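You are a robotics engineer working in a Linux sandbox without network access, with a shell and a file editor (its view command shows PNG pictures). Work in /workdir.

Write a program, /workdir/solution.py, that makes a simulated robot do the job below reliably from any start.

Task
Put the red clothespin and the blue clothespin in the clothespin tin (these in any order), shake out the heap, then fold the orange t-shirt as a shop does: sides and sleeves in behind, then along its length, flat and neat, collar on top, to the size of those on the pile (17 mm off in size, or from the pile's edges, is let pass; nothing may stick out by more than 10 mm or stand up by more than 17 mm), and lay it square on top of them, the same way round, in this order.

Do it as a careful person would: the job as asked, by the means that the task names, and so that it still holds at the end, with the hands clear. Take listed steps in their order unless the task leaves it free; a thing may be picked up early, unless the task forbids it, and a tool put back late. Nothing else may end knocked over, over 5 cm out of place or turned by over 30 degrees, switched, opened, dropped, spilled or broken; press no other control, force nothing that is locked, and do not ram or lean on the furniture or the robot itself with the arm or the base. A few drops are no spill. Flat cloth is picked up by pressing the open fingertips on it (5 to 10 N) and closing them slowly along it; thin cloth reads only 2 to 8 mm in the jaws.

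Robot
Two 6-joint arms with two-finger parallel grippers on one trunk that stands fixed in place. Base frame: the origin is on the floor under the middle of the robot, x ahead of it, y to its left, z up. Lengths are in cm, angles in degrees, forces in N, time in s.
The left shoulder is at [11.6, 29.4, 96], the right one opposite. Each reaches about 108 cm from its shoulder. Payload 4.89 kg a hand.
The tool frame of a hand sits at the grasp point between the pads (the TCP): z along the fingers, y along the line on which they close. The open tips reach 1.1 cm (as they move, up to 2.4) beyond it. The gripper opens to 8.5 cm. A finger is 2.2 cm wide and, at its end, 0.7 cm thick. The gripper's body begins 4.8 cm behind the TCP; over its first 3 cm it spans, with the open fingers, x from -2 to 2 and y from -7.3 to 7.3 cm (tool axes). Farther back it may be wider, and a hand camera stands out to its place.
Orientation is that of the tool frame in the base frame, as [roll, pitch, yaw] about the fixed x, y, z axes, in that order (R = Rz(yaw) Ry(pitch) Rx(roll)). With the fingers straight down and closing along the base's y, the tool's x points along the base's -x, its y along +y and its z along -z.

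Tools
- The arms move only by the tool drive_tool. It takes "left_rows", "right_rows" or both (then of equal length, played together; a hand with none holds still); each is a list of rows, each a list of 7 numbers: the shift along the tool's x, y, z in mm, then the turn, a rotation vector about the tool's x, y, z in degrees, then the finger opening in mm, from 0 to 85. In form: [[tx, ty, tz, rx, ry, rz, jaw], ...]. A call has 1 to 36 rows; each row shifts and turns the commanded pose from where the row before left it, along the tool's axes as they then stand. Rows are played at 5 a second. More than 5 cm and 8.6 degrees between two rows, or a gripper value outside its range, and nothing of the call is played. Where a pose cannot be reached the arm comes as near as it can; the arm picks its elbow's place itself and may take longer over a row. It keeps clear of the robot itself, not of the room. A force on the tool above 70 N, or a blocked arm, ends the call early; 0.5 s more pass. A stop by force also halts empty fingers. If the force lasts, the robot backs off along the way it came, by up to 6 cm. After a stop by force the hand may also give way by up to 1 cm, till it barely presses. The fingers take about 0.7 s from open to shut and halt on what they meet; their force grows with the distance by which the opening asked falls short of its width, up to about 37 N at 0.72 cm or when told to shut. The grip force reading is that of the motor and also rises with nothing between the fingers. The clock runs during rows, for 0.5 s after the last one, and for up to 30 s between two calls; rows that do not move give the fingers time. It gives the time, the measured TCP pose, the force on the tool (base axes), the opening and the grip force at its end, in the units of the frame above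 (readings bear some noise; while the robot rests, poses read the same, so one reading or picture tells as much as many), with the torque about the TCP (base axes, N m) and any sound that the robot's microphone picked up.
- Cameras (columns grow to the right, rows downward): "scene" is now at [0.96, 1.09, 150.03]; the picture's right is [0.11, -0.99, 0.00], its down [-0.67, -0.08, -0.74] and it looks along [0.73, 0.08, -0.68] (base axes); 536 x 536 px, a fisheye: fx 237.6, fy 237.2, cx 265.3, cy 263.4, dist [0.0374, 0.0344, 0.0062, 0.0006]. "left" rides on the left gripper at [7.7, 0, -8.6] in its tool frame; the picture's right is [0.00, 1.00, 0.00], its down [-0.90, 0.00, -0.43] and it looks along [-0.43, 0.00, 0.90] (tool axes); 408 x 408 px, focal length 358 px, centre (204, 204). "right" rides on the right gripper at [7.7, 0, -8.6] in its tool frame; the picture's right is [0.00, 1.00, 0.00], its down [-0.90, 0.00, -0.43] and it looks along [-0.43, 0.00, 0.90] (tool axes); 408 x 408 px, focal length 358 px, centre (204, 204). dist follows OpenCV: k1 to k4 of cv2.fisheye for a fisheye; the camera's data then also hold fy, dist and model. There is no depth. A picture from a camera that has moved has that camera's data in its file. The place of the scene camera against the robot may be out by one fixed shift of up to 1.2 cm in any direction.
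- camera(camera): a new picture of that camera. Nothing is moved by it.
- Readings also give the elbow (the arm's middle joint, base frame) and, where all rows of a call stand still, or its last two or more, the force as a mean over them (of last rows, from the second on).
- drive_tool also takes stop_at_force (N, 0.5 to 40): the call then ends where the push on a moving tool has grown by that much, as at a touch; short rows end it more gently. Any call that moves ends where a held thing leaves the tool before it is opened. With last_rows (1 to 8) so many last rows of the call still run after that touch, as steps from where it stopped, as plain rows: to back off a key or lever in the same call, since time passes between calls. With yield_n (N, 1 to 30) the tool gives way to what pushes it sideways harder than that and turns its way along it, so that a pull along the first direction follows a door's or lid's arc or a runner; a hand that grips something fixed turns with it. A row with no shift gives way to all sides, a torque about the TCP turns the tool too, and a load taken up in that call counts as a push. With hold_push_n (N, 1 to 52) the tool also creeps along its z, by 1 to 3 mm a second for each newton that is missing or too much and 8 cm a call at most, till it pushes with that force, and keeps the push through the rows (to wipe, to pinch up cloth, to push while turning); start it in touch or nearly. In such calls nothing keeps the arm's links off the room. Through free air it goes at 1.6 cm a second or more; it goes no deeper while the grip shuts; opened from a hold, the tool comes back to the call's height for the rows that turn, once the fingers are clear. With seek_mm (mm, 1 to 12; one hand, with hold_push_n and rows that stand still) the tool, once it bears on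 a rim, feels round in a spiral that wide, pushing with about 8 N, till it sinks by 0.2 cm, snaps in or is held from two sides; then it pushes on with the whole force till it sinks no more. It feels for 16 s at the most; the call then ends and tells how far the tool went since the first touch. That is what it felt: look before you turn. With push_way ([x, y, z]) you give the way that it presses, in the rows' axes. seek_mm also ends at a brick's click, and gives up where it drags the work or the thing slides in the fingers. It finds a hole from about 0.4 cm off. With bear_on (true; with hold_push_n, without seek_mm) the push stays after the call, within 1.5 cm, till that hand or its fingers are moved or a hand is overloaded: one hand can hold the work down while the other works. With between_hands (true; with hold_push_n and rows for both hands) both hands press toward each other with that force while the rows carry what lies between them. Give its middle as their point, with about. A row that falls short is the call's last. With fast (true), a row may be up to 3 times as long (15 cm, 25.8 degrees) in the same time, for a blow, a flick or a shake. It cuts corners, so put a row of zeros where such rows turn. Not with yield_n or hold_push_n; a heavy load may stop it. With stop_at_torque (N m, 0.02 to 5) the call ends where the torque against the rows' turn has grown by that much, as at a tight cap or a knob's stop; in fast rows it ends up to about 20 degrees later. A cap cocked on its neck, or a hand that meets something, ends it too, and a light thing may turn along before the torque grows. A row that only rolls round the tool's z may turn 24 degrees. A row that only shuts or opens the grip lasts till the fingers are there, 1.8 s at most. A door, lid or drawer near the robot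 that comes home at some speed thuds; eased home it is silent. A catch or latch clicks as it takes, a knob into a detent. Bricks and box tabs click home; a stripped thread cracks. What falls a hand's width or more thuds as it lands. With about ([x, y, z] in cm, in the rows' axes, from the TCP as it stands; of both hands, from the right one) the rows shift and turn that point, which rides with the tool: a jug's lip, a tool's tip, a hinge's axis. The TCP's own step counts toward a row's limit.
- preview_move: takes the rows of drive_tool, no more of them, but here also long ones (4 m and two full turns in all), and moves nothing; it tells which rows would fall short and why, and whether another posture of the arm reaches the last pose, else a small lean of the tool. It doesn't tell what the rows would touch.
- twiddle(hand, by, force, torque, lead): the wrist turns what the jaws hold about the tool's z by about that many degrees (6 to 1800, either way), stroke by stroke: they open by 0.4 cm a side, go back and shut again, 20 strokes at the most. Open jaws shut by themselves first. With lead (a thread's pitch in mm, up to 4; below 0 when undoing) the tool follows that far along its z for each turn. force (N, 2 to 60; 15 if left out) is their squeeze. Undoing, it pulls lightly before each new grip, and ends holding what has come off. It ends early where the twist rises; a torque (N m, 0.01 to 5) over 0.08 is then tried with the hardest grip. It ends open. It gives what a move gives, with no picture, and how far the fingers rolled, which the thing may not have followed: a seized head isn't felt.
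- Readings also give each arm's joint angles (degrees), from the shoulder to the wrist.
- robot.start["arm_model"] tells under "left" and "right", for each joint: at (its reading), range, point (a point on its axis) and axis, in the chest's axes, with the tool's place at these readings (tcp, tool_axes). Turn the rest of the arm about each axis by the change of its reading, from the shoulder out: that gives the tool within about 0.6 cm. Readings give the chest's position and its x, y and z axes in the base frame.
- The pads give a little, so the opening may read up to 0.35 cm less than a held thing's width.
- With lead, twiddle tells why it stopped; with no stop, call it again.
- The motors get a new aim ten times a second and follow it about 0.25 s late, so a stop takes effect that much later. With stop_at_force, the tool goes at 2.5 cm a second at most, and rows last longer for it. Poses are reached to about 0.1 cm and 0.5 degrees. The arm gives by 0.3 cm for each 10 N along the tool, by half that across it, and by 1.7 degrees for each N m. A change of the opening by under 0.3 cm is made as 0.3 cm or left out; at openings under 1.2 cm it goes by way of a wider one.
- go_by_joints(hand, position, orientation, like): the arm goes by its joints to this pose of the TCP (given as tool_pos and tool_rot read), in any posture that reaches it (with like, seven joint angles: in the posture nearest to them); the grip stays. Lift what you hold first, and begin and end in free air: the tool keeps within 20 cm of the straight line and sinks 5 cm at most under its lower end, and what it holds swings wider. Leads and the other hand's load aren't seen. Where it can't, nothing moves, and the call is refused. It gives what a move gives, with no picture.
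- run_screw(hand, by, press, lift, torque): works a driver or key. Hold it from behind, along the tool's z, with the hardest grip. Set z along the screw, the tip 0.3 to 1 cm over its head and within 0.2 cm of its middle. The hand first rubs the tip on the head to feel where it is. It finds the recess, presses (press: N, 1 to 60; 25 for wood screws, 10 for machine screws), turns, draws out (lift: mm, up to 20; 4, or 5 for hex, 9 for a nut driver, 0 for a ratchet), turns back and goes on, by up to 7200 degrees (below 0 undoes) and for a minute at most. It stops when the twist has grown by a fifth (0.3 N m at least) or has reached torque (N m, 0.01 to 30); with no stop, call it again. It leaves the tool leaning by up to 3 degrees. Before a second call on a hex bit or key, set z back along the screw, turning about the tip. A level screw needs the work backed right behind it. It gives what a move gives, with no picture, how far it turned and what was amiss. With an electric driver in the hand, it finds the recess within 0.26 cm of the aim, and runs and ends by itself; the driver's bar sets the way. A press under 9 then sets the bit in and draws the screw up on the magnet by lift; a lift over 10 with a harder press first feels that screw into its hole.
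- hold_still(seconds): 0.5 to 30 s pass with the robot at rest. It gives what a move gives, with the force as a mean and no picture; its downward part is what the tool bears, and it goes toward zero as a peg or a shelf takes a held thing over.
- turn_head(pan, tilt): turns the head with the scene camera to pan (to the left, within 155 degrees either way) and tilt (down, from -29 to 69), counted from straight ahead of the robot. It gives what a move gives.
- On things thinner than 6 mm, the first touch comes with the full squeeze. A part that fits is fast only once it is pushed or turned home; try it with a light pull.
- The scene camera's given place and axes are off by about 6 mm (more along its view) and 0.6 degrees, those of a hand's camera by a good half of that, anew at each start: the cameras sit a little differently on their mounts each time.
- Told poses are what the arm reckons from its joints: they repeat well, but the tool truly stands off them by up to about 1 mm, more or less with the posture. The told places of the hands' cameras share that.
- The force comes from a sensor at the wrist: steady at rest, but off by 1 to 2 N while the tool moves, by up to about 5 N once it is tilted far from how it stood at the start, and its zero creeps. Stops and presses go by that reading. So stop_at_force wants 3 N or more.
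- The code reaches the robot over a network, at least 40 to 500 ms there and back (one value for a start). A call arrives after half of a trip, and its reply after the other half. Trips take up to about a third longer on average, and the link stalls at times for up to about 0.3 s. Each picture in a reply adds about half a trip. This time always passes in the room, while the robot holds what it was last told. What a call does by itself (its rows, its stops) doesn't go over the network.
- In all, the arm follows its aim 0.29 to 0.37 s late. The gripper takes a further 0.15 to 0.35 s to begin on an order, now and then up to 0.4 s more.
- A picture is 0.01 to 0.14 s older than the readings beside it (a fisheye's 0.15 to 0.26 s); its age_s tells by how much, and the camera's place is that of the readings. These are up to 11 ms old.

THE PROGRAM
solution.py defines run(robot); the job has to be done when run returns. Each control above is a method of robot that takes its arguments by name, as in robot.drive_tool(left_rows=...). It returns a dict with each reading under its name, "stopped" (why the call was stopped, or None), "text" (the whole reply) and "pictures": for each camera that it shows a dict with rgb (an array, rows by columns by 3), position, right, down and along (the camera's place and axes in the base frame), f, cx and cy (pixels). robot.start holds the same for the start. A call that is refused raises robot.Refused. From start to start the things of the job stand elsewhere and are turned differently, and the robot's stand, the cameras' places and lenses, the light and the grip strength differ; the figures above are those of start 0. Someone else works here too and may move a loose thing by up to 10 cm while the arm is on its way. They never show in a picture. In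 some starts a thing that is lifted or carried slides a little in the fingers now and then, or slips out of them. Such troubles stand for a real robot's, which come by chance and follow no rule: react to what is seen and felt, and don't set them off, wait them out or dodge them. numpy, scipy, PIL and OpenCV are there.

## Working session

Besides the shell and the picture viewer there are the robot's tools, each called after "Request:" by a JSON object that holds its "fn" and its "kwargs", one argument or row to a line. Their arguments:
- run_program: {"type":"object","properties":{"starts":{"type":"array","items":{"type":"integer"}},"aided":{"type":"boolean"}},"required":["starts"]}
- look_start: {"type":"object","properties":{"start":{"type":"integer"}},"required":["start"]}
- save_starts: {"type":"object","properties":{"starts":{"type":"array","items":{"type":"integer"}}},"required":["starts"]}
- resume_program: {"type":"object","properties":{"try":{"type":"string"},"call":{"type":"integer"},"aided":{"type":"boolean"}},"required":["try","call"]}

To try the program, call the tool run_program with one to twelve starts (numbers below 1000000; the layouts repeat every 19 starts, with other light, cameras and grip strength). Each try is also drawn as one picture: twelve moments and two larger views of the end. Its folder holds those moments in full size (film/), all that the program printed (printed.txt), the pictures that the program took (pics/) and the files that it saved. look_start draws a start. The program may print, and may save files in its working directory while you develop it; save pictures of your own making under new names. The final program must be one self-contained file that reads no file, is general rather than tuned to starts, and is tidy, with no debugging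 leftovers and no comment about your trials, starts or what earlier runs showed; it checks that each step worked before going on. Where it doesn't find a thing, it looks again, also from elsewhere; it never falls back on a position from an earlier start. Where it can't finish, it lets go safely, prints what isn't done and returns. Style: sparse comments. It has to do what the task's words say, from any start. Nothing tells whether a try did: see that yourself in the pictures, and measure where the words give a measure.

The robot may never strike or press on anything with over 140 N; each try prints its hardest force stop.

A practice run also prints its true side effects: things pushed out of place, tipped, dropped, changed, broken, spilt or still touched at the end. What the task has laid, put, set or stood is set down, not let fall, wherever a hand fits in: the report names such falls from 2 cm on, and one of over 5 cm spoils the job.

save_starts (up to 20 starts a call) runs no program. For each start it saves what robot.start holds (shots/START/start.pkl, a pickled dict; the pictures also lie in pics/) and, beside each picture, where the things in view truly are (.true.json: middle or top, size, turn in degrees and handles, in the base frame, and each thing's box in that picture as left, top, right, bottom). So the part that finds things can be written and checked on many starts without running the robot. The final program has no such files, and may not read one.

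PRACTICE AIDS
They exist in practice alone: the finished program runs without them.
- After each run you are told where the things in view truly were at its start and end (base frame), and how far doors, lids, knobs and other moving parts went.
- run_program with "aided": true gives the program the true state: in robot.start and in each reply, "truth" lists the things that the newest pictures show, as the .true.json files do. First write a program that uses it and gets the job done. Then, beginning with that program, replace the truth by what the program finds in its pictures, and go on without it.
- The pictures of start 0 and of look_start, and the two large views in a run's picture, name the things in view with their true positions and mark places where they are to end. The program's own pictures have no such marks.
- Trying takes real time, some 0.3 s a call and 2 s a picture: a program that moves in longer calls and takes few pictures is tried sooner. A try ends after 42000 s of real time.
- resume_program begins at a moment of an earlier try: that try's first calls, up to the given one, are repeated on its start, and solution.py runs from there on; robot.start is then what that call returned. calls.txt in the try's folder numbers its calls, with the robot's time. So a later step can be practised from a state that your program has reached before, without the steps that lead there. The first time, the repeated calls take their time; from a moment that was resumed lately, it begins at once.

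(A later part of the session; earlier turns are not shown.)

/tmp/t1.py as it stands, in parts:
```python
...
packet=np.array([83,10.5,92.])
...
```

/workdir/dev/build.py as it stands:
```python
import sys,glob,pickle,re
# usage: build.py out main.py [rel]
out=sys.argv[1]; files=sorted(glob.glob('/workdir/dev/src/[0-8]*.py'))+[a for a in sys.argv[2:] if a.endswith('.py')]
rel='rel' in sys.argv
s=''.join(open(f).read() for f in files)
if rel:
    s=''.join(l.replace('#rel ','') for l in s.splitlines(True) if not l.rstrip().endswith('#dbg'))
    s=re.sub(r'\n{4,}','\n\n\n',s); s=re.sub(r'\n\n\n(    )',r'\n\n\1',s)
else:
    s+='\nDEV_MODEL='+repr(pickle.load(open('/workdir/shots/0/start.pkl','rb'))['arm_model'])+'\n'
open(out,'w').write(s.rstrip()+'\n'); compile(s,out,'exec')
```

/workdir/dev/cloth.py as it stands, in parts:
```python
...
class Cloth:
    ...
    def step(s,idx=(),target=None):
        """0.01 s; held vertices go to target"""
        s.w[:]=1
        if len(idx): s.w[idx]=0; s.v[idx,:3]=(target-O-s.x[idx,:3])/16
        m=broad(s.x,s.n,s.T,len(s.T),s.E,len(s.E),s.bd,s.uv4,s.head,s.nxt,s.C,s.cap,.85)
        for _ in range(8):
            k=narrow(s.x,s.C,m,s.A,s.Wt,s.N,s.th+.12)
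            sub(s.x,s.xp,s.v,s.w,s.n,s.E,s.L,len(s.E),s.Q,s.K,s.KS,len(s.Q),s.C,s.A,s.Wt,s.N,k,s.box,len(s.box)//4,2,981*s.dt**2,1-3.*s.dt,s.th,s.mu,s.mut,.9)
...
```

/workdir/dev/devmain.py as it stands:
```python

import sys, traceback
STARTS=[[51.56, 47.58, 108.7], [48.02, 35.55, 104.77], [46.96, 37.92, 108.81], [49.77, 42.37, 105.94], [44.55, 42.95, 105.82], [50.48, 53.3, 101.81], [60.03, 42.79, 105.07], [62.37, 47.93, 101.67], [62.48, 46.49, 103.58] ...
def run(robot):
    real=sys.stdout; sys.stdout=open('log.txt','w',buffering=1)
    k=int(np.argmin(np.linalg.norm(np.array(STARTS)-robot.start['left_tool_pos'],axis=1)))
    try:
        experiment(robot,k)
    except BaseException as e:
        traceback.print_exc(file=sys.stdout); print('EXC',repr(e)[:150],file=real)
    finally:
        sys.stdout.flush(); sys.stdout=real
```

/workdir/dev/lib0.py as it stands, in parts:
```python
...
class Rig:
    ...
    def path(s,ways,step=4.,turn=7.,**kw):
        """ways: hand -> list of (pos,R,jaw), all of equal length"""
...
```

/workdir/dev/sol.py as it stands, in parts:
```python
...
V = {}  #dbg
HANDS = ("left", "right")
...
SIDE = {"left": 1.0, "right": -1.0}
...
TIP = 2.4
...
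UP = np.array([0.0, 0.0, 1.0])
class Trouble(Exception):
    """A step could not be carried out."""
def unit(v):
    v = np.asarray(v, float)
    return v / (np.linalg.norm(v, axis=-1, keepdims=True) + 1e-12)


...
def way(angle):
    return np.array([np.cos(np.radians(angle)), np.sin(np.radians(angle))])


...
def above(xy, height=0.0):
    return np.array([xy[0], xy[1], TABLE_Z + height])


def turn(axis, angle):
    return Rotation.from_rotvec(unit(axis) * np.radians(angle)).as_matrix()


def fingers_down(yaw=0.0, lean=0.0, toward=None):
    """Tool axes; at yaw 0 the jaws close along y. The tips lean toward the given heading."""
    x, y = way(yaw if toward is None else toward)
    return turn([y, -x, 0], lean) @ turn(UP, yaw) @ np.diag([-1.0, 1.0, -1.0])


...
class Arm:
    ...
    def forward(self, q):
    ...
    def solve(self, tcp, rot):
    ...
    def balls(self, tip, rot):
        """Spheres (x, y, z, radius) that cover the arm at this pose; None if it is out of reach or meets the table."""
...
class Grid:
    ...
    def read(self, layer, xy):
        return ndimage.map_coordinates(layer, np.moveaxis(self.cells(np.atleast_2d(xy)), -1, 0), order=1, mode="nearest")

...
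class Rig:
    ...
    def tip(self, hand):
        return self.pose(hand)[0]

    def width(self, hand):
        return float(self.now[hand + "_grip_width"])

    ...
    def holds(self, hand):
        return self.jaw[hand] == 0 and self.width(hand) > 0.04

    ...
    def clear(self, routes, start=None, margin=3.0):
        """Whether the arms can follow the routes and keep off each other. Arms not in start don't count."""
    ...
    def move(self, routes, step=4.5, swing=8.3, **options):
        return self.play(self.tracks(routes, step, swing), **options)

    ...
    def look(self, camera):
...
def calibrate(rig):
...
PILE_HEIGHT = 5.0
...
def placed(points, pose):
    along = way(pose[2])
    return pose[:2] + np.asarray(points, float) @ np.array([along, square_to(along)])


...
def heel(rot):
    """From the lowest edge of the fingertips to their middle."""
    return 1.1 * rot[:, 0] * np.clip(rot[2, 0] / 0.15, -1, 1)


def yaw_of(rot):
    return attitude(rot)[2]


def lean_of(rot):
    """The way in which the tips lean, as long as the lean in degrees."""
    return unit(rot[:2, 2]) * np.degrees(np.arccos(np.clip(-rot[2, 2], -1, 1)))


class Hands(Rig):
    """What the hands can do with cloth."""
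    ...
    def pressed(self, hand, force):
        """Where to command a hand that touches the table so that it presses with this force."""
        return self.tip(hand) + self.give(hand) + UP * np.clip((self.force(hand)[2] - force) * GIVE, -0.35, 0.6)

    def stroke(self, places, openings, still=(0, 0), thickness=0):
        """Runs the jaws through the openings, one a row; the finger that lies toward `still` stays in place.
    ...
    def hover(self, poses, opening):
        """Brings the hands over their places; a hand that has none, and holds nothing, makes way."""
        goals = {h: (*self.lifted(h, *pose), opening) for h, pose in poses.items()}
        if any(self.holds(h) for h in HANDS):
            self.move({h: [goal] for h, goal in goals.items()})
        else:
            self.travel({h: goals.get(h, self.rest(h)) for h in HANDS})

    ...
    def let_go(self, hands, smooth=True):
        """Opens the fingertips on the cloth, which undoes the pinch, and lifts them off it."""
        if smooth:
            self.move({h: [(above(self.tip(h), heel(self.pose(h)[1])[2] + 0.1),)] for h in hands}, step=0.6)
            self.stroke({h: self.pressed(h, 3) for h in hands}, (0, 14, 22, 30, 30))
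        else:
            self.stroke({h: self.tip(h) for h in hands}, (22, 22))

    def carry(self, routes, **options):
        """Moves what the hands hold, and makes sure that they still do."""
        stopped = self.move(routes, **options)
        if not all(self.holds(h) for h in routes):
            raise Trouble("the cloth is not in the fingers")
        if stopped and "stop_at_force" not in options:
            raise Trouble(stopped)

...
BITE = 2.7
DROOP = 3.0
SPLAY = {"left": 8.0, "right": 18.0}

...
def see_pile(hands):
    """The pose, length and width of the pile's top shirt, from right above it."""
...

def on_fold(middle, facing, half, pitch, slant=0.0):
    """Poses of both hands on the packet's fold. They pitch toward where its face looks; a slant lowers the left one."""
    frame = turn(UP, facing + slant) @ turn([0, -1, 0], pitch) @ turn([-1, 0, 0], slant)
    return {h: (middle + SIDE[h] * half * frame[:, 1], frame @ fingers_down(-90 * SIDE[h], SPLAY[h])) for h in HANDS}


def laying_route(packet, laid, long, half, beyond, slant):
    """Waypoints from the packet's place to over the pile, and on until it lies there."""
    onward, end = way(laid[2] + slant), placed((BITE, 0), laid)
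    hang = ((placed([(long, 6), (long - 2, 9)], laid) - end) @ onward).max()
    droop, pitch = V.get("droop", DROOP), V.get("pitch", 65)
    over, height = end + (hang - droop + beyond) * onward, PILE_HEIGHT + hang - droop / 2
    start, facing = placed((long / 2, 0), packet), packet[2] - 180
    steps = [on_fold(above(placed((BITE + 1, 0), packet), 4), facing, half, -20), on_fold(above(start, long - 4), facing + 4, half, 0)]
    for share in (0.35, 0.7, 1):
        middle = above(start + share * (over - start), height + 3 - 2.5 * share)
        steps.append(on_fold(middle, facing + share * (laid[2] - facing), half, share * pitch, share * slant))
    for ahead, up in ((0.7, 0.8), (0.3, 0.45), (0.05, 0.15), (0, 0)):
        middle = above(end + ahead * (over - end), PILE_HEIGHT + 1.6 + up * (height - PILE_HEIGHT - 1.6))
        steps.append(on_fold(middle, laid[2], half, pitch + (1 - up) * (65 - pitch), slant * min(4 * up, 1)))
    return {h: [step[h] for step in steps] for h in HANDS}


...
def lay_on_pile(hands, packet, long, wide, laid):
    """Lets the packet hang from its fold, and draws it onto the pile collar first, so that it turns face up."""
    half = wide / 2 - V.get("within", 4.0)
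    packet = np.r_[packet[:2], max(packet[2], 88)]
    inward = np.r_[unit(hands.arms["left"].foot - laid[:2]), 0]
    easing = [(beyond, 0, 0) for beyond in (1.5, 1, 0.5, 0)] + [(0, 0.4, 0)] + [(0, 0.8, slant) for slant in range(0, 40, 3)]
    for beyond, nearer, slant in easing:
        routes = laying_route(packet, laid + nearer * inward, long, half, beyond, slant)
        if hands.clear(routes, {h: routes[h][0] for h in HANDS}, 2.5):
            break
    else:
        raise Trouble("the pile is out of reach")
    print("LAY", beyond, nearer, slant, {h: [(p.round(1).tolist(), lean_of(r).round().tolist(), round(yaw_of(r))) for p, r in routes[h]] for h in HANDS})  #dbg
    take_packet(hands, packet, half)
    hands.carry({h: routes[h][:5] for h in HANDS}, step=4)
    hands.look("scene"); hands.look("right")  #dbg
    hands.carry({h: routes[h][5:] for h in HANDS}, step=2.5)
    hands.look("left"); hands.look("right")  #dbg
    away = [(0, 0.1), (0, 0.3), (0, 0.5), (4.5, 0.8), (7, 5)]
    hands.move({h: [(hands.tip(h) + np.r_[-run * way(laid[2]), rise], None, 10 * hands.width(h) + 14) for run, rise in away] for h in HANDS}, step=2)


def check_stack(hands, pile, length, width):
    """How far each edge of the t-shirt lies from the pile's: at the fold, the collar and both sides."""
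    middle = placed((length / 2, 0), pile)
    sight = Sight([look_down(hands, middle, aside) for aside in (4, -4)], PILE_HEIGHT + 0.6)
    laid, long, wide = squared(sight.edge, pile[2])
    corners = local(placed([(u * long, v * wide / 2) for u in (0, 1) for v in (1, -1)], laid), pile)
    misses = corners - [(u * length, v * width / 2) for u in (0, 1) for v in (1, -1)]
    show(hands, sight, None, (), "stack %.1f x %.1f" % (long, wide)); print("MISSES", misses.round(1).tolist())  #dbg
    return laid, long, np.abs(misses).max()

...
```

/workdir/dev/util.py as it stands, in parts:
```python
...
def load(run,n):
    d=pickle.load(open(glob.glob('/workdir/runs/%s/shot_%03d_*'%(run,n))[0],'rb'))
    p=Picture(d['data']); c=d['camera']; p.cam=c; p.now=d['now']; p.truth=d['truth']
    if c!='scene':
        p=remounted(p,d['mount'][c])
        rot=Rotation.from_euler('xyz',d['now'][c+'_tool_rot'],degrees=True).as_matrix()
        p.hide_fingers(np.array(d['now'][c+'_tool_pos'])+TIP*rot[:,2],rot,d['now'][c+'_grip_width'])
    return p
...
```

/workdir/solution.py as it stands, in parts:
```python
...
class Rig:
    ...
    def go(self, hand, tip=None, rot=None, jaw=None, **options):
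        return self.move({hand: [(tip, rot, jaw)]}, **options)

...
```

```bash
cd /workdir; python3 - <<'E'
p='dev/src/50_fold.py'; s=open(p).read()
s=s.replace('''def on_fold(middle, facing, half, pitch, slant=0.0):''','''def on_fold(middle, facing, half, pitch, tuck=0.0, slant=0.0):''')
s=s.replace("fingers_down(-90 * SIDE[h], SPLAY[h]))","fingers_down(-90 * SIDE[h], SPLAY[h] + tuck))")
s=s.replace('''SPLAY = {"left": 8.0, "right": 18.0}''','''SPLAY = {"left": -8.0, "right": 30.0}\nTUCK = 16.0''')
s=s.replace('''droop, pitch = V.get("droop", DROOP), V.get("pitch", 65)''','''droop, pitch, tuck = V.get("droop", DROOP), V.get("pitch", 65), V.get("tuck", TUCK)''')
s=s.replace("facing + 4, half, 0)]","facing + 4, half, 0, tuck / 2)]")
s=s.replace("half, share * pitch, share * slant))","half, share * pitch, tuck, share * slant))")
s=s.replace("(65 - pitch), slant * min","(65 - pitch), tuck, slant * min")
s=s.replace("    packet = np.r_[packet[:2], max(packet[2], 88)]\n","    packet = np.r_[packet[:2], max(packet[2], 82)]\n")
open(p,'w').write(s)
E
python3 dev/build.py dev/sol.py; python3 /tmp/t1.py
```

```text
[83, 10.5, 90.0] 2 3.5308861420074393 [[18.0, 74.0, 29.0, 104.0, 113.0, -164.0], [28.0, 58.0, 79.0, 173.0, 87.0, 35.0]] [  22.   -8. -182.]
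[83, 10.5, 90.0] 4 0.9628352879831219 [[19.0, 70.0, 38.0, 108.0, 113.0, -163.0], [27.0, 59.0, 75.0, 171.0, 86.0, 34.0]] [  22.   -8. -182.]
[83, 10.5, 90.0] 5 -0.24352470033527496 [[19.0, 68.0, 42.0, 110.0, 113.0, -163.0], [27.0, 60.0, 73.0, 170.0, 86.0, 34.0]] [  22.   -8. -182.]
[84, 8, 86] 2 3.267533019606484 [[20.0, 79.0, 19.0, 100.0, 113.0, -166.0], [27.0, 58.0, 79.0, 173.0, 89.0, 37.0]] [  21.  -10. -186.]
[84, 8, 86] 4 0.7761939874557946 [[20.0, 73.0, 30.0, 106.0, 113.0, -166.0], [26.0, 59.0, 76.0, 171.0, 88.0, 37.0]] [  21.  -10. -186.]
[84, 8, 86] 5 -0.4379020033703256 [[20.0, 71.0, 35.0, 108.0, 113.0, -166.0], [26.0, 60.0, 74.0, 170.0, 88.0, 36.0]] [  21.  -10. -186.]
[82, 13, 84] 2 2.9406645690030206 [[17.0, 68.0, 42.0, 114.0, 113.0, -171.0], [32.0, 59.0, 75.0, 171.0, 93.0, 43.0]] [  21.  -10. -188.]
[82, 13, 84] 4 0.4881549631240869 [[17.0, 65.0, 49.0, 117.0, 113.0, -171.0], [31.0, 61.0, 72.0, 169.0, 92.0, 42.0]] [  21.  -10. -188.]
[82, 13, 84] 5 -0.6806932164594599 [[18.0, 63.0, 52.0, 119.0, 113.0, -171.0], [30.0, 62.0, 70.0, 168.0, 92.0, 42.0]] [  21.  -10. -188.]
[83, 10, 98] 2 4.425882484030366 [[18.0, 77.0, 22.0, 97.0, 113.0, -155.0], [25.0, 57.0, 81.0, 173.0, 80.0, 26.0]] [  23.   -5. -174.]
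[83, 10, 98] 4 1.7875189828260805 [[18.0, 72.0, 32.0, 102.0, 113.0, -155.0], [24.0, 58.0, 77.0, 171.0, 80.0, 26.0]] [  23.   -5. -174.]
[83, 10, 98] 5 0.4389773413078899 [[19.0, 70.0, 36.0, 104.0, 113.0, -154.0], [24.0, 59.0, 75.0, 170.0, 80.0, 25.0]] [  23.   -5. -174.]
0 [83.2, -34.7] -16.0 [None, None, None]
1 [78.2, -35.1] 18.0 [None, None, None]
2 [76.0, -34.6] 3.0 [None, None, None]
3 [86.6, -36.8] -11.0 [None, None, None]
4 [84.6, -39.5] 1.0 [None, None, None]
5 [87.1, -39.1] -2.0 [None, None, None]
6 [87.2, -29.9] 7.0 [None, None, None]
7 [89.5, -34.5] 28.0 [None, None, None]
8 [83.1, -37.5] -17.0 [None, None, None]
9 [79.6, -41.9] -13.0 [None, None, None]
10 [78.5, -29.9] 12.0 [None, None, None]
11 [76.7, -39.9] 0.0 [None, None, None]
13 [87.5, -36.7] 11 [None, None, None]
14 [78.4, -41.7] 21 [None, None, None]
15 [85.3, -36.1] 9 [None, None, None]
16 [77.4, -39.6] -4 [None, None, None]
17 [76.7, -41.8] -3 [None, None, None]
18 [76.7, -31.3] 0 [None, None, None]
```

```bash
cd /workdir; cat > /tmp/t2.py <<'E'
import sys; sys.path.insert(0,'/workdir/dev')
from sol import *
import pickle
class R: pass
r=R(); r.start=pickle.load(open('/workdir/shots/0/start.pkl','rb'))
h=Hands(r)
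N='sh upper fore w1 w2 body cam knuck fing'.split()
def who(a,b):
    if a is None or b is None: return 'X' if a is None else 'Y'
    D=np.linalg.norm(a[:,None,:3]-b[:,:3],axis=-1)-a[:,3:]-b[:,3]; i,j=np.unravel_index(D.argmin(),D.shape); return '%.1f %s-%s'%(D.min(),N[i//9],N[j//9])
for x,y,a in ((83,10.5,90),(76,10.5,90),(83,10.5,110),(76,10,130)):
 packet=np.array([x,y,a]); print(packet)
 for pitch in (-22,-10):
  for sl in (-8,0,8):
    out=[]
    for sr in (15,30,40,50):
        SPLAY.update(left=sl,right=sr); P=on_fold(above(placed((1,0),packet),.8),packet[2]-180,5.15,pitch)
        out.append(who(*[h.arms[k].balls(*P[k]) for k in HANDS]))
    print(' ',pitch,sl,out)
SPLAY.update(left=-8,right=30); P=on_fold(above((83,11.5),.8),-90,5.15,-22)
for k in HANDS: print(h.arms[k].forward(h.arms[k].solve(P[k][0]-TIP*P[k][1][:,2],P[k][1]))[2].round())
E
python3 /tmp/t2.py
```

```text
[83.  10.5 90. ]
  -22 -8 ['-3.4 w2-body', '1.0 w1-body', '4.2 w1-body', 'Y']
  -22 0 ['-0.1 w2-body', '4.7 w2-body', '6.8 fing-fing', 'Y']
  -22 8 ['X', 'X', 'X', 'X']
  -10 -8 ['-3.6 w2-body', '0.8 w1-body', '4.0 w2-body', 'Y']
  -10 0 ['-0.3 w2-body', '4.4 w1-body', '6.8 fing-fing', 'Y']
  -10 8 ['X', 'X', 'X', 'X']
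[76.  10.5 90. ]
  -22 -8 ['-3.3 w2-body', '1.1 w2-body', '4.3 w1-body', 'Y']
  -22 0 ['0.1 w2-body', '4.8 w2-body', '6.9 fing-fing', 'Y']
  -22 8 ['3.5 w2-body', '6.8 fing-fing', '7.2 fing-fing', 'Y']
  -10 -8 ['-3.5 w2-body', '0.9 w1-body', '4.1 w1-body', 'Y']
  -10 0 ['-0.2 w2-body', '4.5 w2-body', '6.8 fing-fing', 'Y']
  -10 8 ['3.1 w2-body', '6.9 fing-fing', '7.2 fing-fing', 'Y']
[ 83.   10.5 110. ]
  -22 -8 ['-1.3 w2-body', '3.1 w2-body', '6.2 w2-body', 'Y']
  -22 0 ['X', 'X', 'X', 'X']
  -22 8 ['X', 'X', 'X', 'X']
  -10 -8 ['-1.7 w2-body', '2.8 w2-body', '5.9 w2-body', 'Y']
  -10 0 ['1.3 w2-body', '6.0 w2-body', '6.8 fing-fing', 'Y']
  -10 8 ['X', 'X', 'X', 'X']
[ 76  10 130]
  -22 -8 ['0.8 w2-body', '4.5 body-body', '6.3 body-body', 'Y']
  -22 0 ['3.3 body-body', '6.1 body-body', '6.9 fing-fing', 'Y']
  -22 8 ['4.8 body-body', '6.8 fing-fing', '7.2 fing-fing', 'Y']
  -10 -8 ['0.6 w2-body', '4.5 body-body', '6.3 body-body', 'Y']
  -10 0 ['3.2 body-body', '6.1 body-body', '6.9 fing-fing', 'Y']
  -10 8 ['4.8 body-body', '6.9 fing-fing', '7.2 fing-fing', 'Y']
[[  6.  42.  96.]
 [  2.  29.  96.]
 [ 44.  29. 111.]
 [ 79.  17.  99.]
 [ 75.   5.  99.]
 [ 86.   5.  90.]]
[[  6. -42.  96.]
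 [ -0. -30.  96.]
 [ 38. -25. 118.]
 [ 63. -12.  90.]
 [ 57.  -1.  90.]
 [ 70.   6.  88.]]
```

```bash
cd /workdir; python3 - <<'E'
p='dev/src/50_fold.py'; s=open(p).read()
a=s.index('def on_fold'); b=s.index('def check_stack')
new='''def on_fold(middle, facing, half, pitch, splays, slant=0.0):
    """Poses of both hands on the packet's fold.

    The tips pitch toward where the packet's face looks and splay toward each other; a slant lowers the left hand.
    """
    frame = turn(UP, facing + slant) @ turn([0, -1, 0], pitch) @ turn([-1, 0, 0], slant)
    return {h: (middle + SIDE[h] * half * frame[:, 1], frame @ fingers_down(-90 * SIDE[h], splay)) for h, splay in zip(HANDS, splays)}


def plan_take(hands, packet, half):
    """Poses from which the outer fingers slide along the table into the packet's fold, and their splays."""
    opening = V.get("take", TAKE_OPENING)
    middle = above(placed((opening / 20 - 0.8, 0), packet))
    for splays in ((left, apart - left) for apart in (30, 33, 36) for left in range(6, -16, -2)):
        poses = on_fold(middle, packet[2] - 180, half, -V.get("take_lean", 22), splays)
        poses = {h: (tip + heel(rot) / 2 + (heel(rot)[2] / 2 + abs(rot[2, 1]) * (opening / 20 + 0.7)) * UP, rot) for h, (tip, rot) in poses.items()}
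        if hands.clear({h: [(tip + (0.3, 0, -0.5),), (tip + 8 * UP,)] for h, (tip, _) in poses.items()}, poses, 3.5):
            return poses, np.array(splays, float)
    raise Trouble("the folded t-shirt is out of reach")


def laying_route(packet, laid, long, half, splays, beyond, slant):
    """Waypoints from the packet's place to over the pile, and on until it lies there."""
    onward, end = way(laid[2] + slant), placed((BITE, 0), laid)
    hang = ((placed([(long, 6), (long - 2, 9)], laid) - end) @ onward).max()
    droop, pitch, tucked = V.get("droop", DROOP), V.get("pitch", 65), splays + V.get("tuck", TUCK)
    over, height = end + (hang - droop + beyond) * onward, PILE_HEIGHT + hang - droop / 2
    start, facing = placed((long / 2, 0), packet), packet[2] - 180
    steps = [on_fold(above(placed((BITE + 1, 0), packet), 4), facing, half, -20, splays), on_fold(above(start, long - 4), facing + 4, half, 0, splays)]
    for share in (0.35, 0.7, 1):
        middle = above(start + share * (over - start), height + 3 - 2.5 * share)
        steps.append(on_fold(middle, facing + share * (laid[2] - facing), half, np.sqrt(share) * pitch, tucked, share * slant))
    for ahead, up in ((0.7, 0.8), (0.3, 0.45), (0.05, 0.15), (0, 0)):
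        middle = above(end + ahead * (over - end), PILE_HEIGHT + 1.6 + up * (height - PILE_HEIGHT - 1.6))
        steps.append(on_fold(middle, laid[2], half, pitch + (1 - up) * (60 - pitch), tucked, slant * min(4 * up, 1)))
    return {h: [step[h] for step in steps] for h in HANDS}


def lay_on_pile(hands, packet, long, wide, laid):
    """Lets the packet hang from its fold, and draws it onto the pile collar first, so that it turns face up."""
    half, opening = wide / 2 - V.get("within", 4.0), V.get("take", TAKE_OPENING)
    poses, splays = plan_take(hands, packet, half)
    inward = np.r_[unit(hands.arms["left"].foot - laid[:2]), 0]
    easing = [(beyond, 0, 0) for beyond in (1.5, 1, 0.5, 0)] + [(0, 0.4, 0)] + [(0, 0.8, slant) for slant in range(0, 46, 3)]
    for beyond, nearer, slant in easing:
        routes = laying_route(packet, laid + nearer * inward, long, half, splays, beyond, slant)
        if hands.clear(routes, poses, 2.5):
            break
    else:
        raise Trouble("the pile is out of reach")
    print("LAY", beyond, nearer, slant, splays, {h: [(p.round(1).tolist(), lean_of(r).round().tolist(), round(yaw_of(r))) for p, r in routes[h]] for h in HANDS})  #dbg
    hands.hover(poses, opening)
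    hands.move({h: [(tip + z * UP,) for z in (4.2, 2, 0.8, 0.2)] for h, (tip, _) in poses.items()})
    hands.stroke({h: hands.pressed(h, 4) for h in HANDS}, opening * np.array([1, 0.85, 0.7, 0.55, 0.4, 0, 0, 0]), way(packet[2]), 11)
    hands.look("left"); hands.look("right")  #dbg
    if not all(hands.holds(h) for h in HANDS):
        hands.let_go(HANDS, smooth=False)
        raise Trouble("the folded t-shirt is not in the fingers")
    hands.carry({h: routes[h][:5] for h in HANDS}, step=4)
    hands.look("scene"); hands.look("right")  #dbg
    hands.carry({h: routes[h][5:] for h in HANDS}, step=2.5)
    hands.look("left"); hands.look("right")  #dbg
    away = [(0, 0.1), (0, 0.3), (0, 0.5), (4.5, 0.8), (7, 5)]
    hands.move({h: [(hands.tip(h) + np.r_[-run * way(laid[2]), rise], None, 10 * hands.width(h) + 14) for run, rise in away] for h in HANDS}, step=2)


'''
s=s[:a]+new+s[b:]
s=s.replace('''SPLAY = {"left": -8.0, "right": 30.0}\nTUCK = 16.0''','TAKE_OPENING = 36.0\nTUCK = 10.0')
open(p,'w').write(s)
E
cat > /tmp/t1.py <<'E'
import sys; sys.path.insert(0,'/workdir/dev')
from sol import *
import pickle
class R: pass
r=R(); r.start=pickle.load(open('/workdir/shots/0/start.pkl','rb'))
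h=Hands(r); piles=pickle.load(open('/workdir/dev/piles.pkl','rb'))
long,wide=22.3,18.3
for pk in ([83,10.5,90.],[85,8,86],[82,13,80],[83,10,100],[85,5,90]):
  packet=np.array(pk,float); out=[]
  for inn in (2,4,5):
    try: out.append(plan_take(h,packet,wide/2-inn)[1])
    except Trouble: out.append(None)
  print(pk,out)
packet=np.array([83,10.5,90.])
for k,(c,a) in sorted(piles.items()):
    laid=np.r_[np.array(c)-11.15*way(a),a]; out=[]
    for inn,tuck in ((4,0),(4,10),(4,20),(2,20)):
        V['tuck']=tuck
        poses,splays=plan_take(h,packet,wide/2-inn)
        inward = np.r_[unit(h.arms["left"].foot - laid[:2]), 0]
        for e in [(beyond, 0, 0) for beyond in (1.5, 1, 0.5, 0)] + [(0, 0.4, 0)] + [(0, 0.8, slant) for slant in range(0, 46, 3)]:
            routes = laying_route(packet, laid + e[1] * inward, long, wide/2-inn, splays,e[0], e[2])
            if h.clear(routes, poses, 2.5): break
        else: e=None
        out.append(e)
    print(k,c,a,out)
E
python3 dev/build.py dev/sol.py; python3 /tmp/t1.py
```

```text
[83, 10.5, 90.0] [array([-6., 36.]), array([-2., 32.]), array([ 0., 33.])]
[85, 8, 86] [array([-12.,  42.]), array([-8., 41.]), array([-6., 42.])]
[82, 13, 80] [array([ 0., 30.]), array([ 6., 24.]), array([ 6., 30.])]
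[83, 10, 100] [array([-10.,  40.]), array([-6., 36.]), array([-4., 37.])]
[85, 5, 90] [None, None, None]
0 [83.2, -34.7] -16.0 [(0, 0.8, 30), None, None, None]
1 [78.2, -35.1] 18.0 [None, None, None, None]
2 [76.0, -34.6] 3.0 [None, None, None, None]
3 [86.6, -36.8] -11.0 [None, None, None, None]
4 [84.6, -39.5] 1.0 [None, None, None, None]
5 [87.1, -39.1] -2.0 [None, None, None, None]
6 [87.2, -29.9] 7.0 [None, None, None, None]
7 [89.5, -34.5] 28.0 [None, None, None, None]
8 [83.1, -37.5] -17.0 [None, None, None, None]
9 [79.6, -41.9] -13.0 [None, None, None, None]
10 [78.5, -29.9] 12.0 [None, None, None, None]
11 [76.7, -39.9] 0.0 [None, None, None, None]
13 [87.5, -36.7] 11 [None, None, None, None]
14 [78.4, -41.7] 21 [None, None, None, None]
15 [85.3, -36.1] 9 [None, None, None, None]
16 [77.4, -39.6] -4 [None, None, None, None]
17 [76.7, -41.8] -3 [None, None, None, None]
18 [76.7, -31.3] 0 [None, None, None, None]
```

```bash
cd /workdir; cat > /tmp/t2.py <<'E'
import sys; sys.path.insert(0,'/workdir/dev')
from sol import *
import pickle
class R: pass
r=R(); r.start=pickle.load(open('/workdir/shots/0/start.pkl','rb'))
h=Hands(r); piles=pickle.load(open('/workdir/dev/piles.pkl','rb'))
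N='sh upper fore w1 w2 body cam knuck fing'.split()
def who(P):
    a,b=[h.arms[k].balls(*P[k]) for k in HANDS]
    if a is None or b is None:
        k='left' if a is None else 'right'; q=h.arms[k].solve(P[k][0]-TIP*P[k][1][:,2],P[k][1]); return k+(' ik' if q is None else ' tbl')
    D=np.linalg.norm(a[:,None,:3]-b[:,:3],axis=-1)-a[:,3:]-b[:,3]; i,j=np.unravel_index(D.argmin(),D.shape); return '%.1f %s-%s'%(D.min(),N[i//9],N[j//9])
packet=np.array([83,10.5,90.]); long,wide=22.3,18.3
for k in (2,10,5,3):
    c,a=piles[k]; laid=np.r_[np.array(c)-11.15*way(a),a]
    poses,splays=plan_take(h,packet,wide/2-4)
    for pitch in (65,40):
        V['pitch']=pitch
        ro=laying_route(packet,laid,long,wide/2-4,splays,0,0)
        print(k,pitch,[who({k:ro[k][i] for k in HANDS}) for i in range(len(ro['left']))])
E
python3 /tmp/t2.py
```

```text
2 65 ['4.2 w1-body', '3.9 w1-body', '7.3 fing-fing', '7.3 fing-fing', 'left tbl', 'right ik', 'right ik', 'right ik', 'right ik']
2 40 ['4.2 w1-body', '3.9 w1-body', '7.2 fing-fing', '7.3 fing-fing', 'left ik', 'right ik', 'right ik', 'right ik', 'right ik']
10 65 ['4.2 w1-body', '3.9 w1-body', '7.3 fing-fing', '7.3 fing-fing', 'right ik', 'right ik', 'right ik', 'right ik', 'right ik']
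10 40 ['4.2 w1-body', '3.9 w1-body', '7.3 fing-fing', '7.3 fing-fing', 'left ik', 'right ik', 'right ik', 'right ik', 'right ik']
5 65 ['4.2 w1-body', '3.9 w1-body', '7.2 fing-fing', '7.3 fing-fing', 'left ik', 'left ik', 'left ik', 'left tbl', 'right ik']
5 40 ['4.2 w1-body', '3.9 w1-body', 'left tbl', 'left ik', 'left ik', 'left ik', 'left ik', 'left tbl', 'right ik']
3 65 ['4.2 w1-body', '3.9 w1-body', '7.2 fing-fing', '7.3 fing-fing', 'left ik', 'left ik', '7.3 fing-fing', '7.3 fing-fing', '7.3 fing-fing']
3 40 ['4.2 w1-body', '3.9 w1-body', 'left ik', 'left ik', 'left ik', 'left ik', '7.3 fing-fing', '7.3 fing-fing', '7.3 fing-fing']
```

```bash
cd /workdir; cat > dev/e4.py <<'E'


def experiment(robot, k):
    print("wall", time.time())
    h = Hands(robot); calibrate(h)
    pile, length, width = see_pile(h)
    print({n: t for n, t in h.truth.items() if "orange" not in n and "pin" not in n})
    rot = fingers_down(pile[2])
    for at in ((length / 2, 0), (2, 6), (length - 3, 0)):
        h.move({"right": [(above(placed(at, pile), 9), rot, 0)]})
        h.go("right", above(placed(at, pile), 3), step=0.3, stop_at_force=4)
        h.go("right", above(placed(at, pile), 9))
    start = placed((length / 2 + 18, 0), pile)
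    rot = fingers_down(pile[2], 15)
    h.move({"right": [(above(start, 9), rot, 40), (above(start, 0.45),)]}, step=2.5)
    h.go("right", above(start - 6 * way(pile[2]), 0.45), step=0.3, stop_at_force=10)
    h.move({"right": [(h.tip("right") + np.r_[1.5 * way(pile[2]), 0],), (above(start, 9),)]})
    print(see_pile(h))
    print({n: t for n, t in h.truth.items() if "orange" not in n and "pin" not in n})
    print("wall", time.time())
E
python3 dev/build.py solution.py dev/e4.py dev/devmain.py
```

```text
(no output)
```

Request:
{"fn": "run_program", "kwargs": {
  "starts": [5],
  "aided": true
}}

```text
start 5: the program ran to its end; ended at 59 s after 32 calls; force stops 0; side effects: none; picture: runs/006_start5/film.png
truly, at the start (base frame, cm): red clothespin middle [67.6, 41.4, 74.7], turned -91.0 degrees; blue clothespin middle [71.8, 37.8, 74.7], turned -87.0 degrees; orange t-shirt middle [85.4, 2.5, 76.8], its own corners (two of the hem, then the upper outer ends) [[83.9, 8.9, 74.2], [77.7, 2.2, 74.2], [76.8, -1.7, 74.1], [90.5, 10.3, 74.1]], the middle of its top edge [88.3, -7.2, 74.2], 20% lying open
truly, at the end (base frame, cm): red clothespin middle [67.6, 41.4, 74.7], turned -91.0 degrees; blue clothespin middle [71.8, 37.8, 74.7], turned -87.0 degrees; orange t-shirt middle [85.4, 2.5, 76.8], its own corners (two of the hem, then the upper outer ends) [[83.9, 8.9, 74.2], [77.7, 2.2, 74.2], [76.8, -1.7, 74.1], [90.5, 10.3, 74.1]], the middle of its top edge [88.3, -7.2, 74.2], 20% lying open; clothespin tin middle [89.1, 46.4, 76.5], turned -83.0 degrees; folded blue t-shirt middle [84.3, -39.2, 77.9], turned -90.0 degrees; folded yellow t-shirt middle [84.1, -39.0, 75.8], turned -93.0 degrees; laundry board middle [84.0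, -38.9, 74.4], turned -92.0 degrees; checked napkin middle [109.6, 37.2, 76.0], its own corners [[119.7, 38.9, 74.1], [115.1, 28.9, 74.1], [111.8, 33.9, 76.4], [103.1, 43.4, 74.1]], 25% lying open
```

Request:
{"fn": "run_program", "kwargs": {
  "starts": [2],
  "aided": true
}}

```text
start 2: the program ran to its end; ended at 55 s after 32 calls; force stops 0; side effects: none; picture: runs/007_start2/film.png
truly, at the start (base frame, cm): red clothespin middle [64.9, 39.4, 74.7], turned -85.0 degrees; blue clothespin middle [74.3, 40.0, 74.7], turned -98.0 degrees; orange t-shirt middle [86.5, 1.0, 76.8], its own corners (two of the hem, then the upper outer ends) [[92.6, -1.3, 74.2], [90.4, 7.6, 74.2], [87.6, 10.5, 74.1], [90.2, -7.6, 74.1]], the middle of its top edge [76.7, 3.9, 74.2], 20% lying open; folded blue t-shirt middle [76.0, -34.6, 77.9], turned -87.0 degrees; folded yellow t-shirt middle [76.0, -34.2, 75.8], turned -90.0 degrees; laundry board middle [75.7, -34.4, 74.4], turned -88.0 degrees
truly, at the end (base frame, cm): red clothespin middle [64.9, 39.4, 74.7], turned -85.0 degrees; blue clothespin middle [74.3, 40.0, 74.7], turned -98.0 degrees; orange t-shirt middle [86.5, 1.0, 76.8], its own corners (two of the hem, then the upper outer ends) [[92.6, -1.3, 74.2], [90.4, 7.6, 74.2], [87.6, 10.5, 74.1], [90.2, -7.6, 74.1]], the middle of its top edge [76.7, 3.9, 74.2], 20% lying open; folded blue t-shirt middle [73.3, -34.9, 77.9], turned -86.0 degrees; folded yellow t-shirt middle [73.4, -34.4, 75.8], turned -89.0 degrees; laundry board middle [73.0, -34.6, 74.4], turned -88.0 degrees; checked napkin middle [109.6, 37.2, 76.0], its own corners [[119.7, 38.9, 74.1], [115.1, 28.9, 74.1], [111.8, 33.9, 76.4], [103.1, 43.4, 74.1]],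 25% lying open
```

```bash
cd /workdir; grep wall runs/006_start5/log.txt runs/007_start2/log.txt; sed -n '/PILE/,$p' runs/006_start5/log.txt | cut -c1-900
```

```text
runs/006_start5/log.txt:wall 1798712228.5053196
runs/006_start5/log.txt:wall 1798712378.0984602
runs/007_start2/log.txt:wall 1798712433.962662
runs/007_start2/log.txt:wall 1798712554.5350642
PILE [ 75.87497662 -38.77071753  -1.80042667] 22.0096178225744 18.189004353384668
{'folded blue t-shirt': {'name': 'folded blue t-shirt', 'centre': [87.1, -39.1, 77.9], 'size': [18.9, 22.9, 2.1], 'yaw': -92.0, 'tilt': 0, 'foot_top_z': [76.9, 79.0]}, 'folded yellow t-shirt': {'name': 'folded yellow t-shirt', 'centre': [86.9, -39.0, 75.8], 'size': [18.9, 22.9, 2.1], 'yaw': -94.0, 'tilt': 0, 'foot_top_z': [74.6, 77.0]}, 'laundry board': {'name': 'laundry board', 'centre': [86.8, -38.7, 74.4], 'size': [24.0, 28.0, 0.8], 'yaw': -93.0, 'tilt': 0, 'foot_top_z': [74.0, 74.8]}, 'checked napkin': {'name': 'checked napkin', 'centre': [109.6, 37.2, 76.0], 'corners': [[115.1, 28.9, 74.1], [119.5, 40.7, 76.1], [103.5, 45.7, 75.8], [98.9, 32.9, 75.8]], 'top_z': 80.1, 'own_corners': [[119.7, 38.9, 74.1], [115.1, 28.9, 74.1], [111.8, 33.9, 76.4], [103.1, 43.4, 74.1]], 'lies_open': 0.25}}
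[25.4|57]   drive6  right [86.82, -39.11, 82.98] [-180.0, -0.3, 178.1] F [-0.1, -0.3, 0.4] w 0.0 30.5
[29.6|69]   drive20 {'stop_at_force': 4} right [86.87, -39.1, 78.38] [-180.0, -0.2, 178.1] F [-1.2, 0.0, 5.0] w 0.0 28.2
  stopped: stopped in row 18 (right hand): the force on the tool changed by as much as was asked; the commanded pose now lies on the row's line, as far along as the tool got
[30.8|75]   drive2  right [86.84, -39.08, 82.98] [-180.0, -0.2, 178.1] F [0.0, -0.1, 0.0] w 0.0 30.8
[32.2|80]   drive3  right [78.05, -32.82, 83.07] [-179.9, 0.0, 178.0] F [0.1, -0.2, 0.1] w 0.0 30.3
[36.5|91]   drive21 {'stop_at_force': 4} right [78.07, -32.81, 78.48] [-180.0, -0.2, 178.1] F [-0.1, 0.1, 2.3] w 0.0 27.6
  stopped: stopped in row 18 (right hand): the force on the tool changed by as much as was asked; the commanded pose now lies on the row's line, as far along as the tool got
[37.7|97]   drive2  right [78.01, -32.89, 82.99] [-180.0, -0.2, 178.1] F [-0.2, -0.3, -0.4] w 0.0 30.6
[39.5|102]   drive5  right [94.86, -39.3, 83.12] [180.0, 0.1, 178.1] F [-0.1, -0.1, -0.3] w 0.0 30.7
[43.8|114]   drive21 {'stop_at_force': 4} right [94.89, -39.3, 78.47] [180.0, 0.2, 178.1] F [0.4, 0.2, 1.4] w 0.0 27.5
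  stopped: stopped in row 19 (right hand): the force on the tool changed by as much as was asked; the commanded pose now lies on the row's line, as far along as the tool got
[45.0|119]   drive2  right [94.9, -39.36, 82.89] [180.0, 0.3, 178.1] F [0.1, 0.0, -0.4] w 0.0 30.6
[47.6|124]   drive9  right [104.84, -39.7, 74.47] [179.9, 15.1, 178.3] F [-0.1, 0.5, 0.1] w 4.01 0.2
[52.4|136]   drive20 {'stop_at_force': 10} right [99.03, -39.5, 74.8] [179.9, 15.5, 178.3] F [5.8, -0.4, 2.7] w 4.01 0.2
[54.1|140]   drive4  right [104.59, -39.66, 82.74] [179.9, 15.1, 178.3] F [-0.4, 0.0, 0.0] w 4.01 0.1
[57.0|145]   drive10  right [68.2, -38.05, 100.17] [179.8, 0.1, 179.9] F [0.3, 0.3, -0.1] w 8.53 0.0
  shot 10 right ([[83.9, 8.9, 74.2], [77.7, 2.2, 74.2], [76.8, -1.7, 74.1], [90.5, 10.3, 74.1]], [88.3, -7.2, 74.2], 0.2, 81.3)
[58.9|148]   drive4  right [82.04, -39.36, 106.92] [-179.8, -10.1, 180.0] F [0.0, 0.2, -0.6] w 8.53 0.1
  shot 11 right ([[83.9, 8.9, 74.2], [77.7, 2.2, 74.2], [76.8, -1.7, 74.1], [90.5, 10.3, 74.1]], [88.3, -7.2, 74.2], 0.2, 81.3)
PILE [ 7.30987774e+01 -3.92414832e+01 -3.82370341e-02] 21.982673799585555 18.10151011720186
(array([ 7.30987774e+01, -3.92414832e+01, -3.82370341e-02]), np.float64(21.982673799585555), np.float64(18.10151011720186))
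{'folded blue t-shirt': {'name': 'folded blue t-shirt', 'centre': [84.3, -39.2, 77.9], 'size': [18.9, 22.9, 2.1], 'yaw': -90.0, 'tilt': 0, 'foot_top_z': [76.9, 79.0]}, 'folded yellow t-shirt': {'name': 'folded yellow t-shirt', 'centre': [84.1, -39.0, 75.8], 'size': [18.9, 22.9, 2.1], 'yaw': -93.0, 'tilt': 0, 'foot_top_z': [74.6, 77.0]}, 'laundry board': {'name': 'laundry board', 'centre': [84.0, -38.9, 74.4], 'size': [24.0, 28.0, 0.8], 'yaw': -92.0, 'tilt': 0, 'foot_top_z': [74.0, 74.8]}, 'checked napkin': {'name': 'checked napkin', 'centre': [109.6, 37.2, 76.0], 'corners': [[115.1, 28.9, 74.1], [119.5, 40.7, 76.1], [103.5, 45.7, 75.8], [98.9, 32.9, 75.8]], 'top_z': 80.1, 'own_corners': [[119.7, 38.9, 74.1], [115.1, 28.9, 74.1], [111.8, 33.9, 76.4], [103.1, 43.4, 74.1]], 'lies_open': 0.25}}
wall 1798712378.0984602
```

View /workdir/runs/006_start5/film.png

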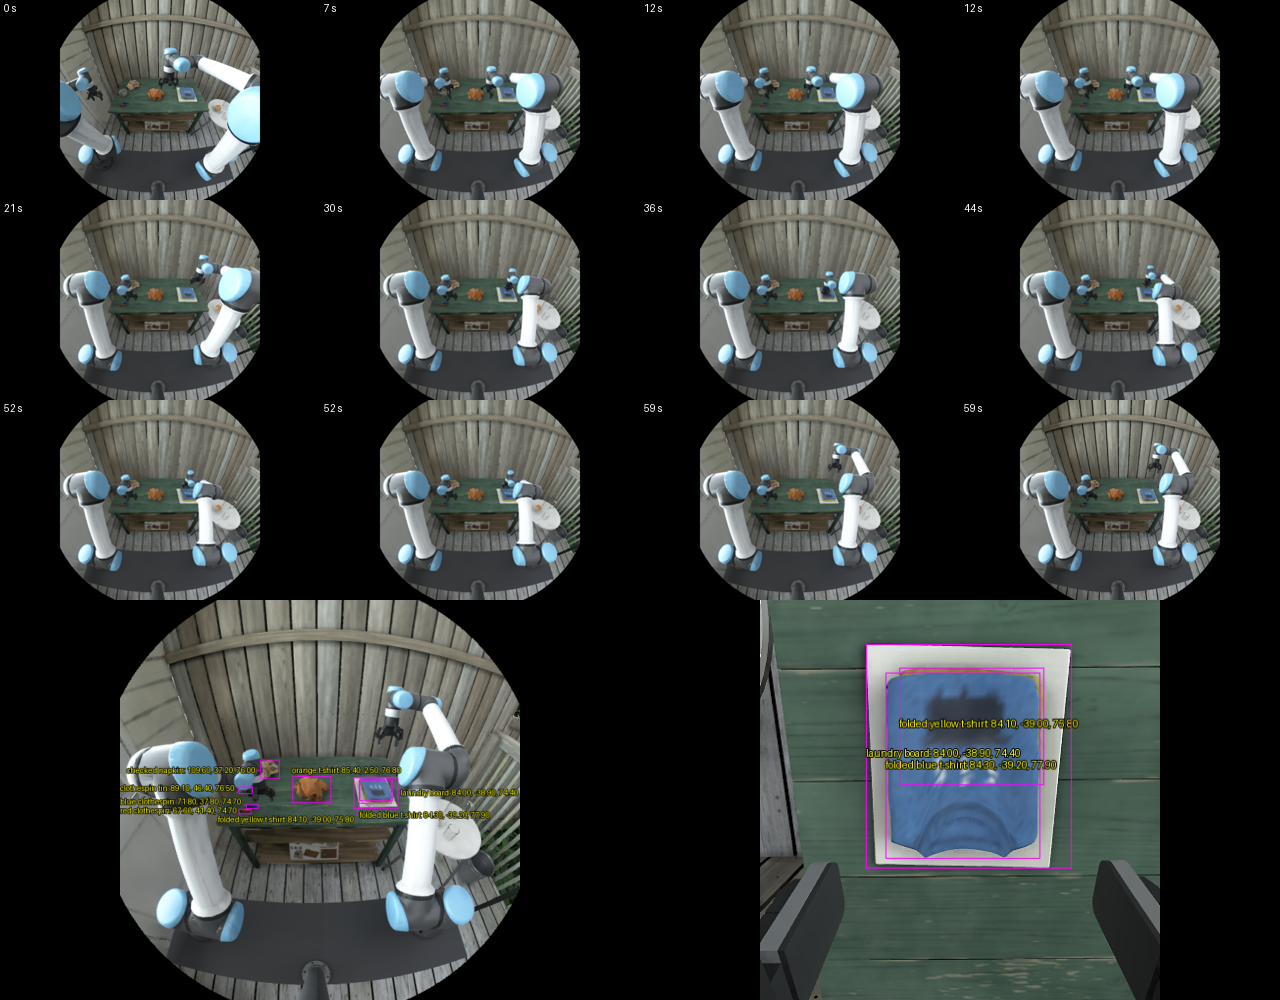

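```bash
cd /workdir; cat >> /tmp/t2.py <<'E'
print()
for c,a in (((80,-15),0),((80,-15),20),((85,-15),-17),((80,-25),28)):
  for pitch,tuck in ((60,10),(45,10),(45,0)):
    V.update(pitch=pitch,tuck=tuck)
    laid=np.r_[np.array(c)-11.15*way(a),a]; ro=laying_route(packet,laid,long,wide/2-4,splays,1.5,0)
    print(c,a,pitch,tuck,[who({k:ro[k][i] for k in HANDS}) for i in range(3,len(ro['left']))])
    arm=h.arms['right']; lim=arm.limits.copy(); arm.limits=lim*3
    print('     ',[(lambda q:None if q is None else np.degrees(q).round().astype(int).tolist())(arm.solve(p-TIP*R_[:,2],R_)) for p,R_ in (ro['right'][i] for i in (3,4,8))]); arm.limits=lim
E
python3 /tmp/t2.py | tail -24
```

```text
(80, -15) 0 60 10 ['7.3 fing-fing', 'right ik', 'right ik', 'right ik', 'right ik', 'right ik']
      [[11, 40, 92, 193, 80, -67], [-8, 46, 86, 188, 41, 264], [-11, 54, 117, 224, 39, 261]]
(80, -15) 0 45 10 ['7.3 fing-fing', 'right ik', 'right ik', 'right ik', 'right ik', 'right ik']
      [[9, 38, 90, 179, 74, -61], [-8, 42, 83, 164, 43, 262], [-11, 54, 117, 224, 39, 261]]
(80, -15) 0 45 0 ['6.0 body-body', '6.1 body-body', '6.0 body-body', 'right ik', 'right ik', 'right ik']
      [[12, 37, 86, 171, 85, -60], [-5, 40, 85, 167, 55, -94], [-7, 52, 119, 229, 52, 265]]
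(80, -15) 20 60 10 ['7.3 fing-fing', 'right ik', 'right ik', 'right ik', 'right ik', 'right ik']
      [[7, 42, 88, 188, 65, -76], [-8, 50, 73, 157, 27, 238], [-17, 49, 109, 175, 23, 220]]
(80, -15) 20 45 10 ['7.3 fing-fing', 'right ik', 'right ik', 'right ik', 'right ik', 'right ik']
      [[6, 40, 85, 172, 61, -73], [-7, 48, 67, 132, 33, 234], [-17, 49, 109, 175, 23, 220]]
(80, -15) 20 45 0 ['6.0 body-body', 'right ik', 'right ik', 'right ik', 'right ik', 'right ik']
      [[10, 38, 83, 167, 73, -71], [-5, 45, 72, 144, 43, 244], [-15, 50, 112, 197, 31, 236]]
(85, -15) -17 60 10 ['7.3 fing-fing', '7.3 fing-fing', '7.3 fing-fing', '7.3 fing-fing', '7.3 fing-fing', '7.3 fing-fing']
      [[13, 42, 88, 192, 92, -60], [-5, 47, 86, 197, 58, -83], [-1, 56, 112, 233, 62, -81]]
(85, -15) -17 45 10 ['7.3 fing-fing', '7.3 fing-fing', '7.3 fing-fing', '7.3 fing-fing', '7.3 fing-fing', '7.3 fing-fing']
      [[11, 40, 86, 179, 85, -52], [-6, 43, 83, 177, 56, -81], [-1, 56, 112, 233, 62, -81]]
(85, -15) -17 45 0 ['6.0 body-body', '6.0 body-body', '6.0 body-body', '6.0 body-body', '6.1 body-body', '6.0 body-body']
      [[14, 39, 81, 168, 96, -50], [-3, 41, 83, 174, 69, -79], [4, 54, 113, 231, 77, -79]]
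(80, -25) 28 60 10 ['7.3 fing-fing', 'right ik', 'right ik', 'right ik', 'right ik', 'right ik']
      [[0, 40, 91, 185, 54, -84], [-15, 49, 67, 118, 22, 204], [-26, 45, 98, 120, 24, 176]]
(80, -25) 28 45 10 ['7.3 fing-fing', 'right ik', 'right ik', 'right ik', 'right ik', 'right ik']
      [[0, 38, 87, 167, 53, -83], [-13, 50, 57, 101, 32, 208], [-26, 45, 98, 120, 24, 176]]
(80, -25) 28 45 0 ['6.0 body-body', 'left ik', 'left ik', 'right ik', 'right ik', 'right ik']
      [[3, 36, 86, 164, 65, -81], [-12, 45, 66, 123, 38, 222], [-26, 45, 107, 153, 25, 198]]
```

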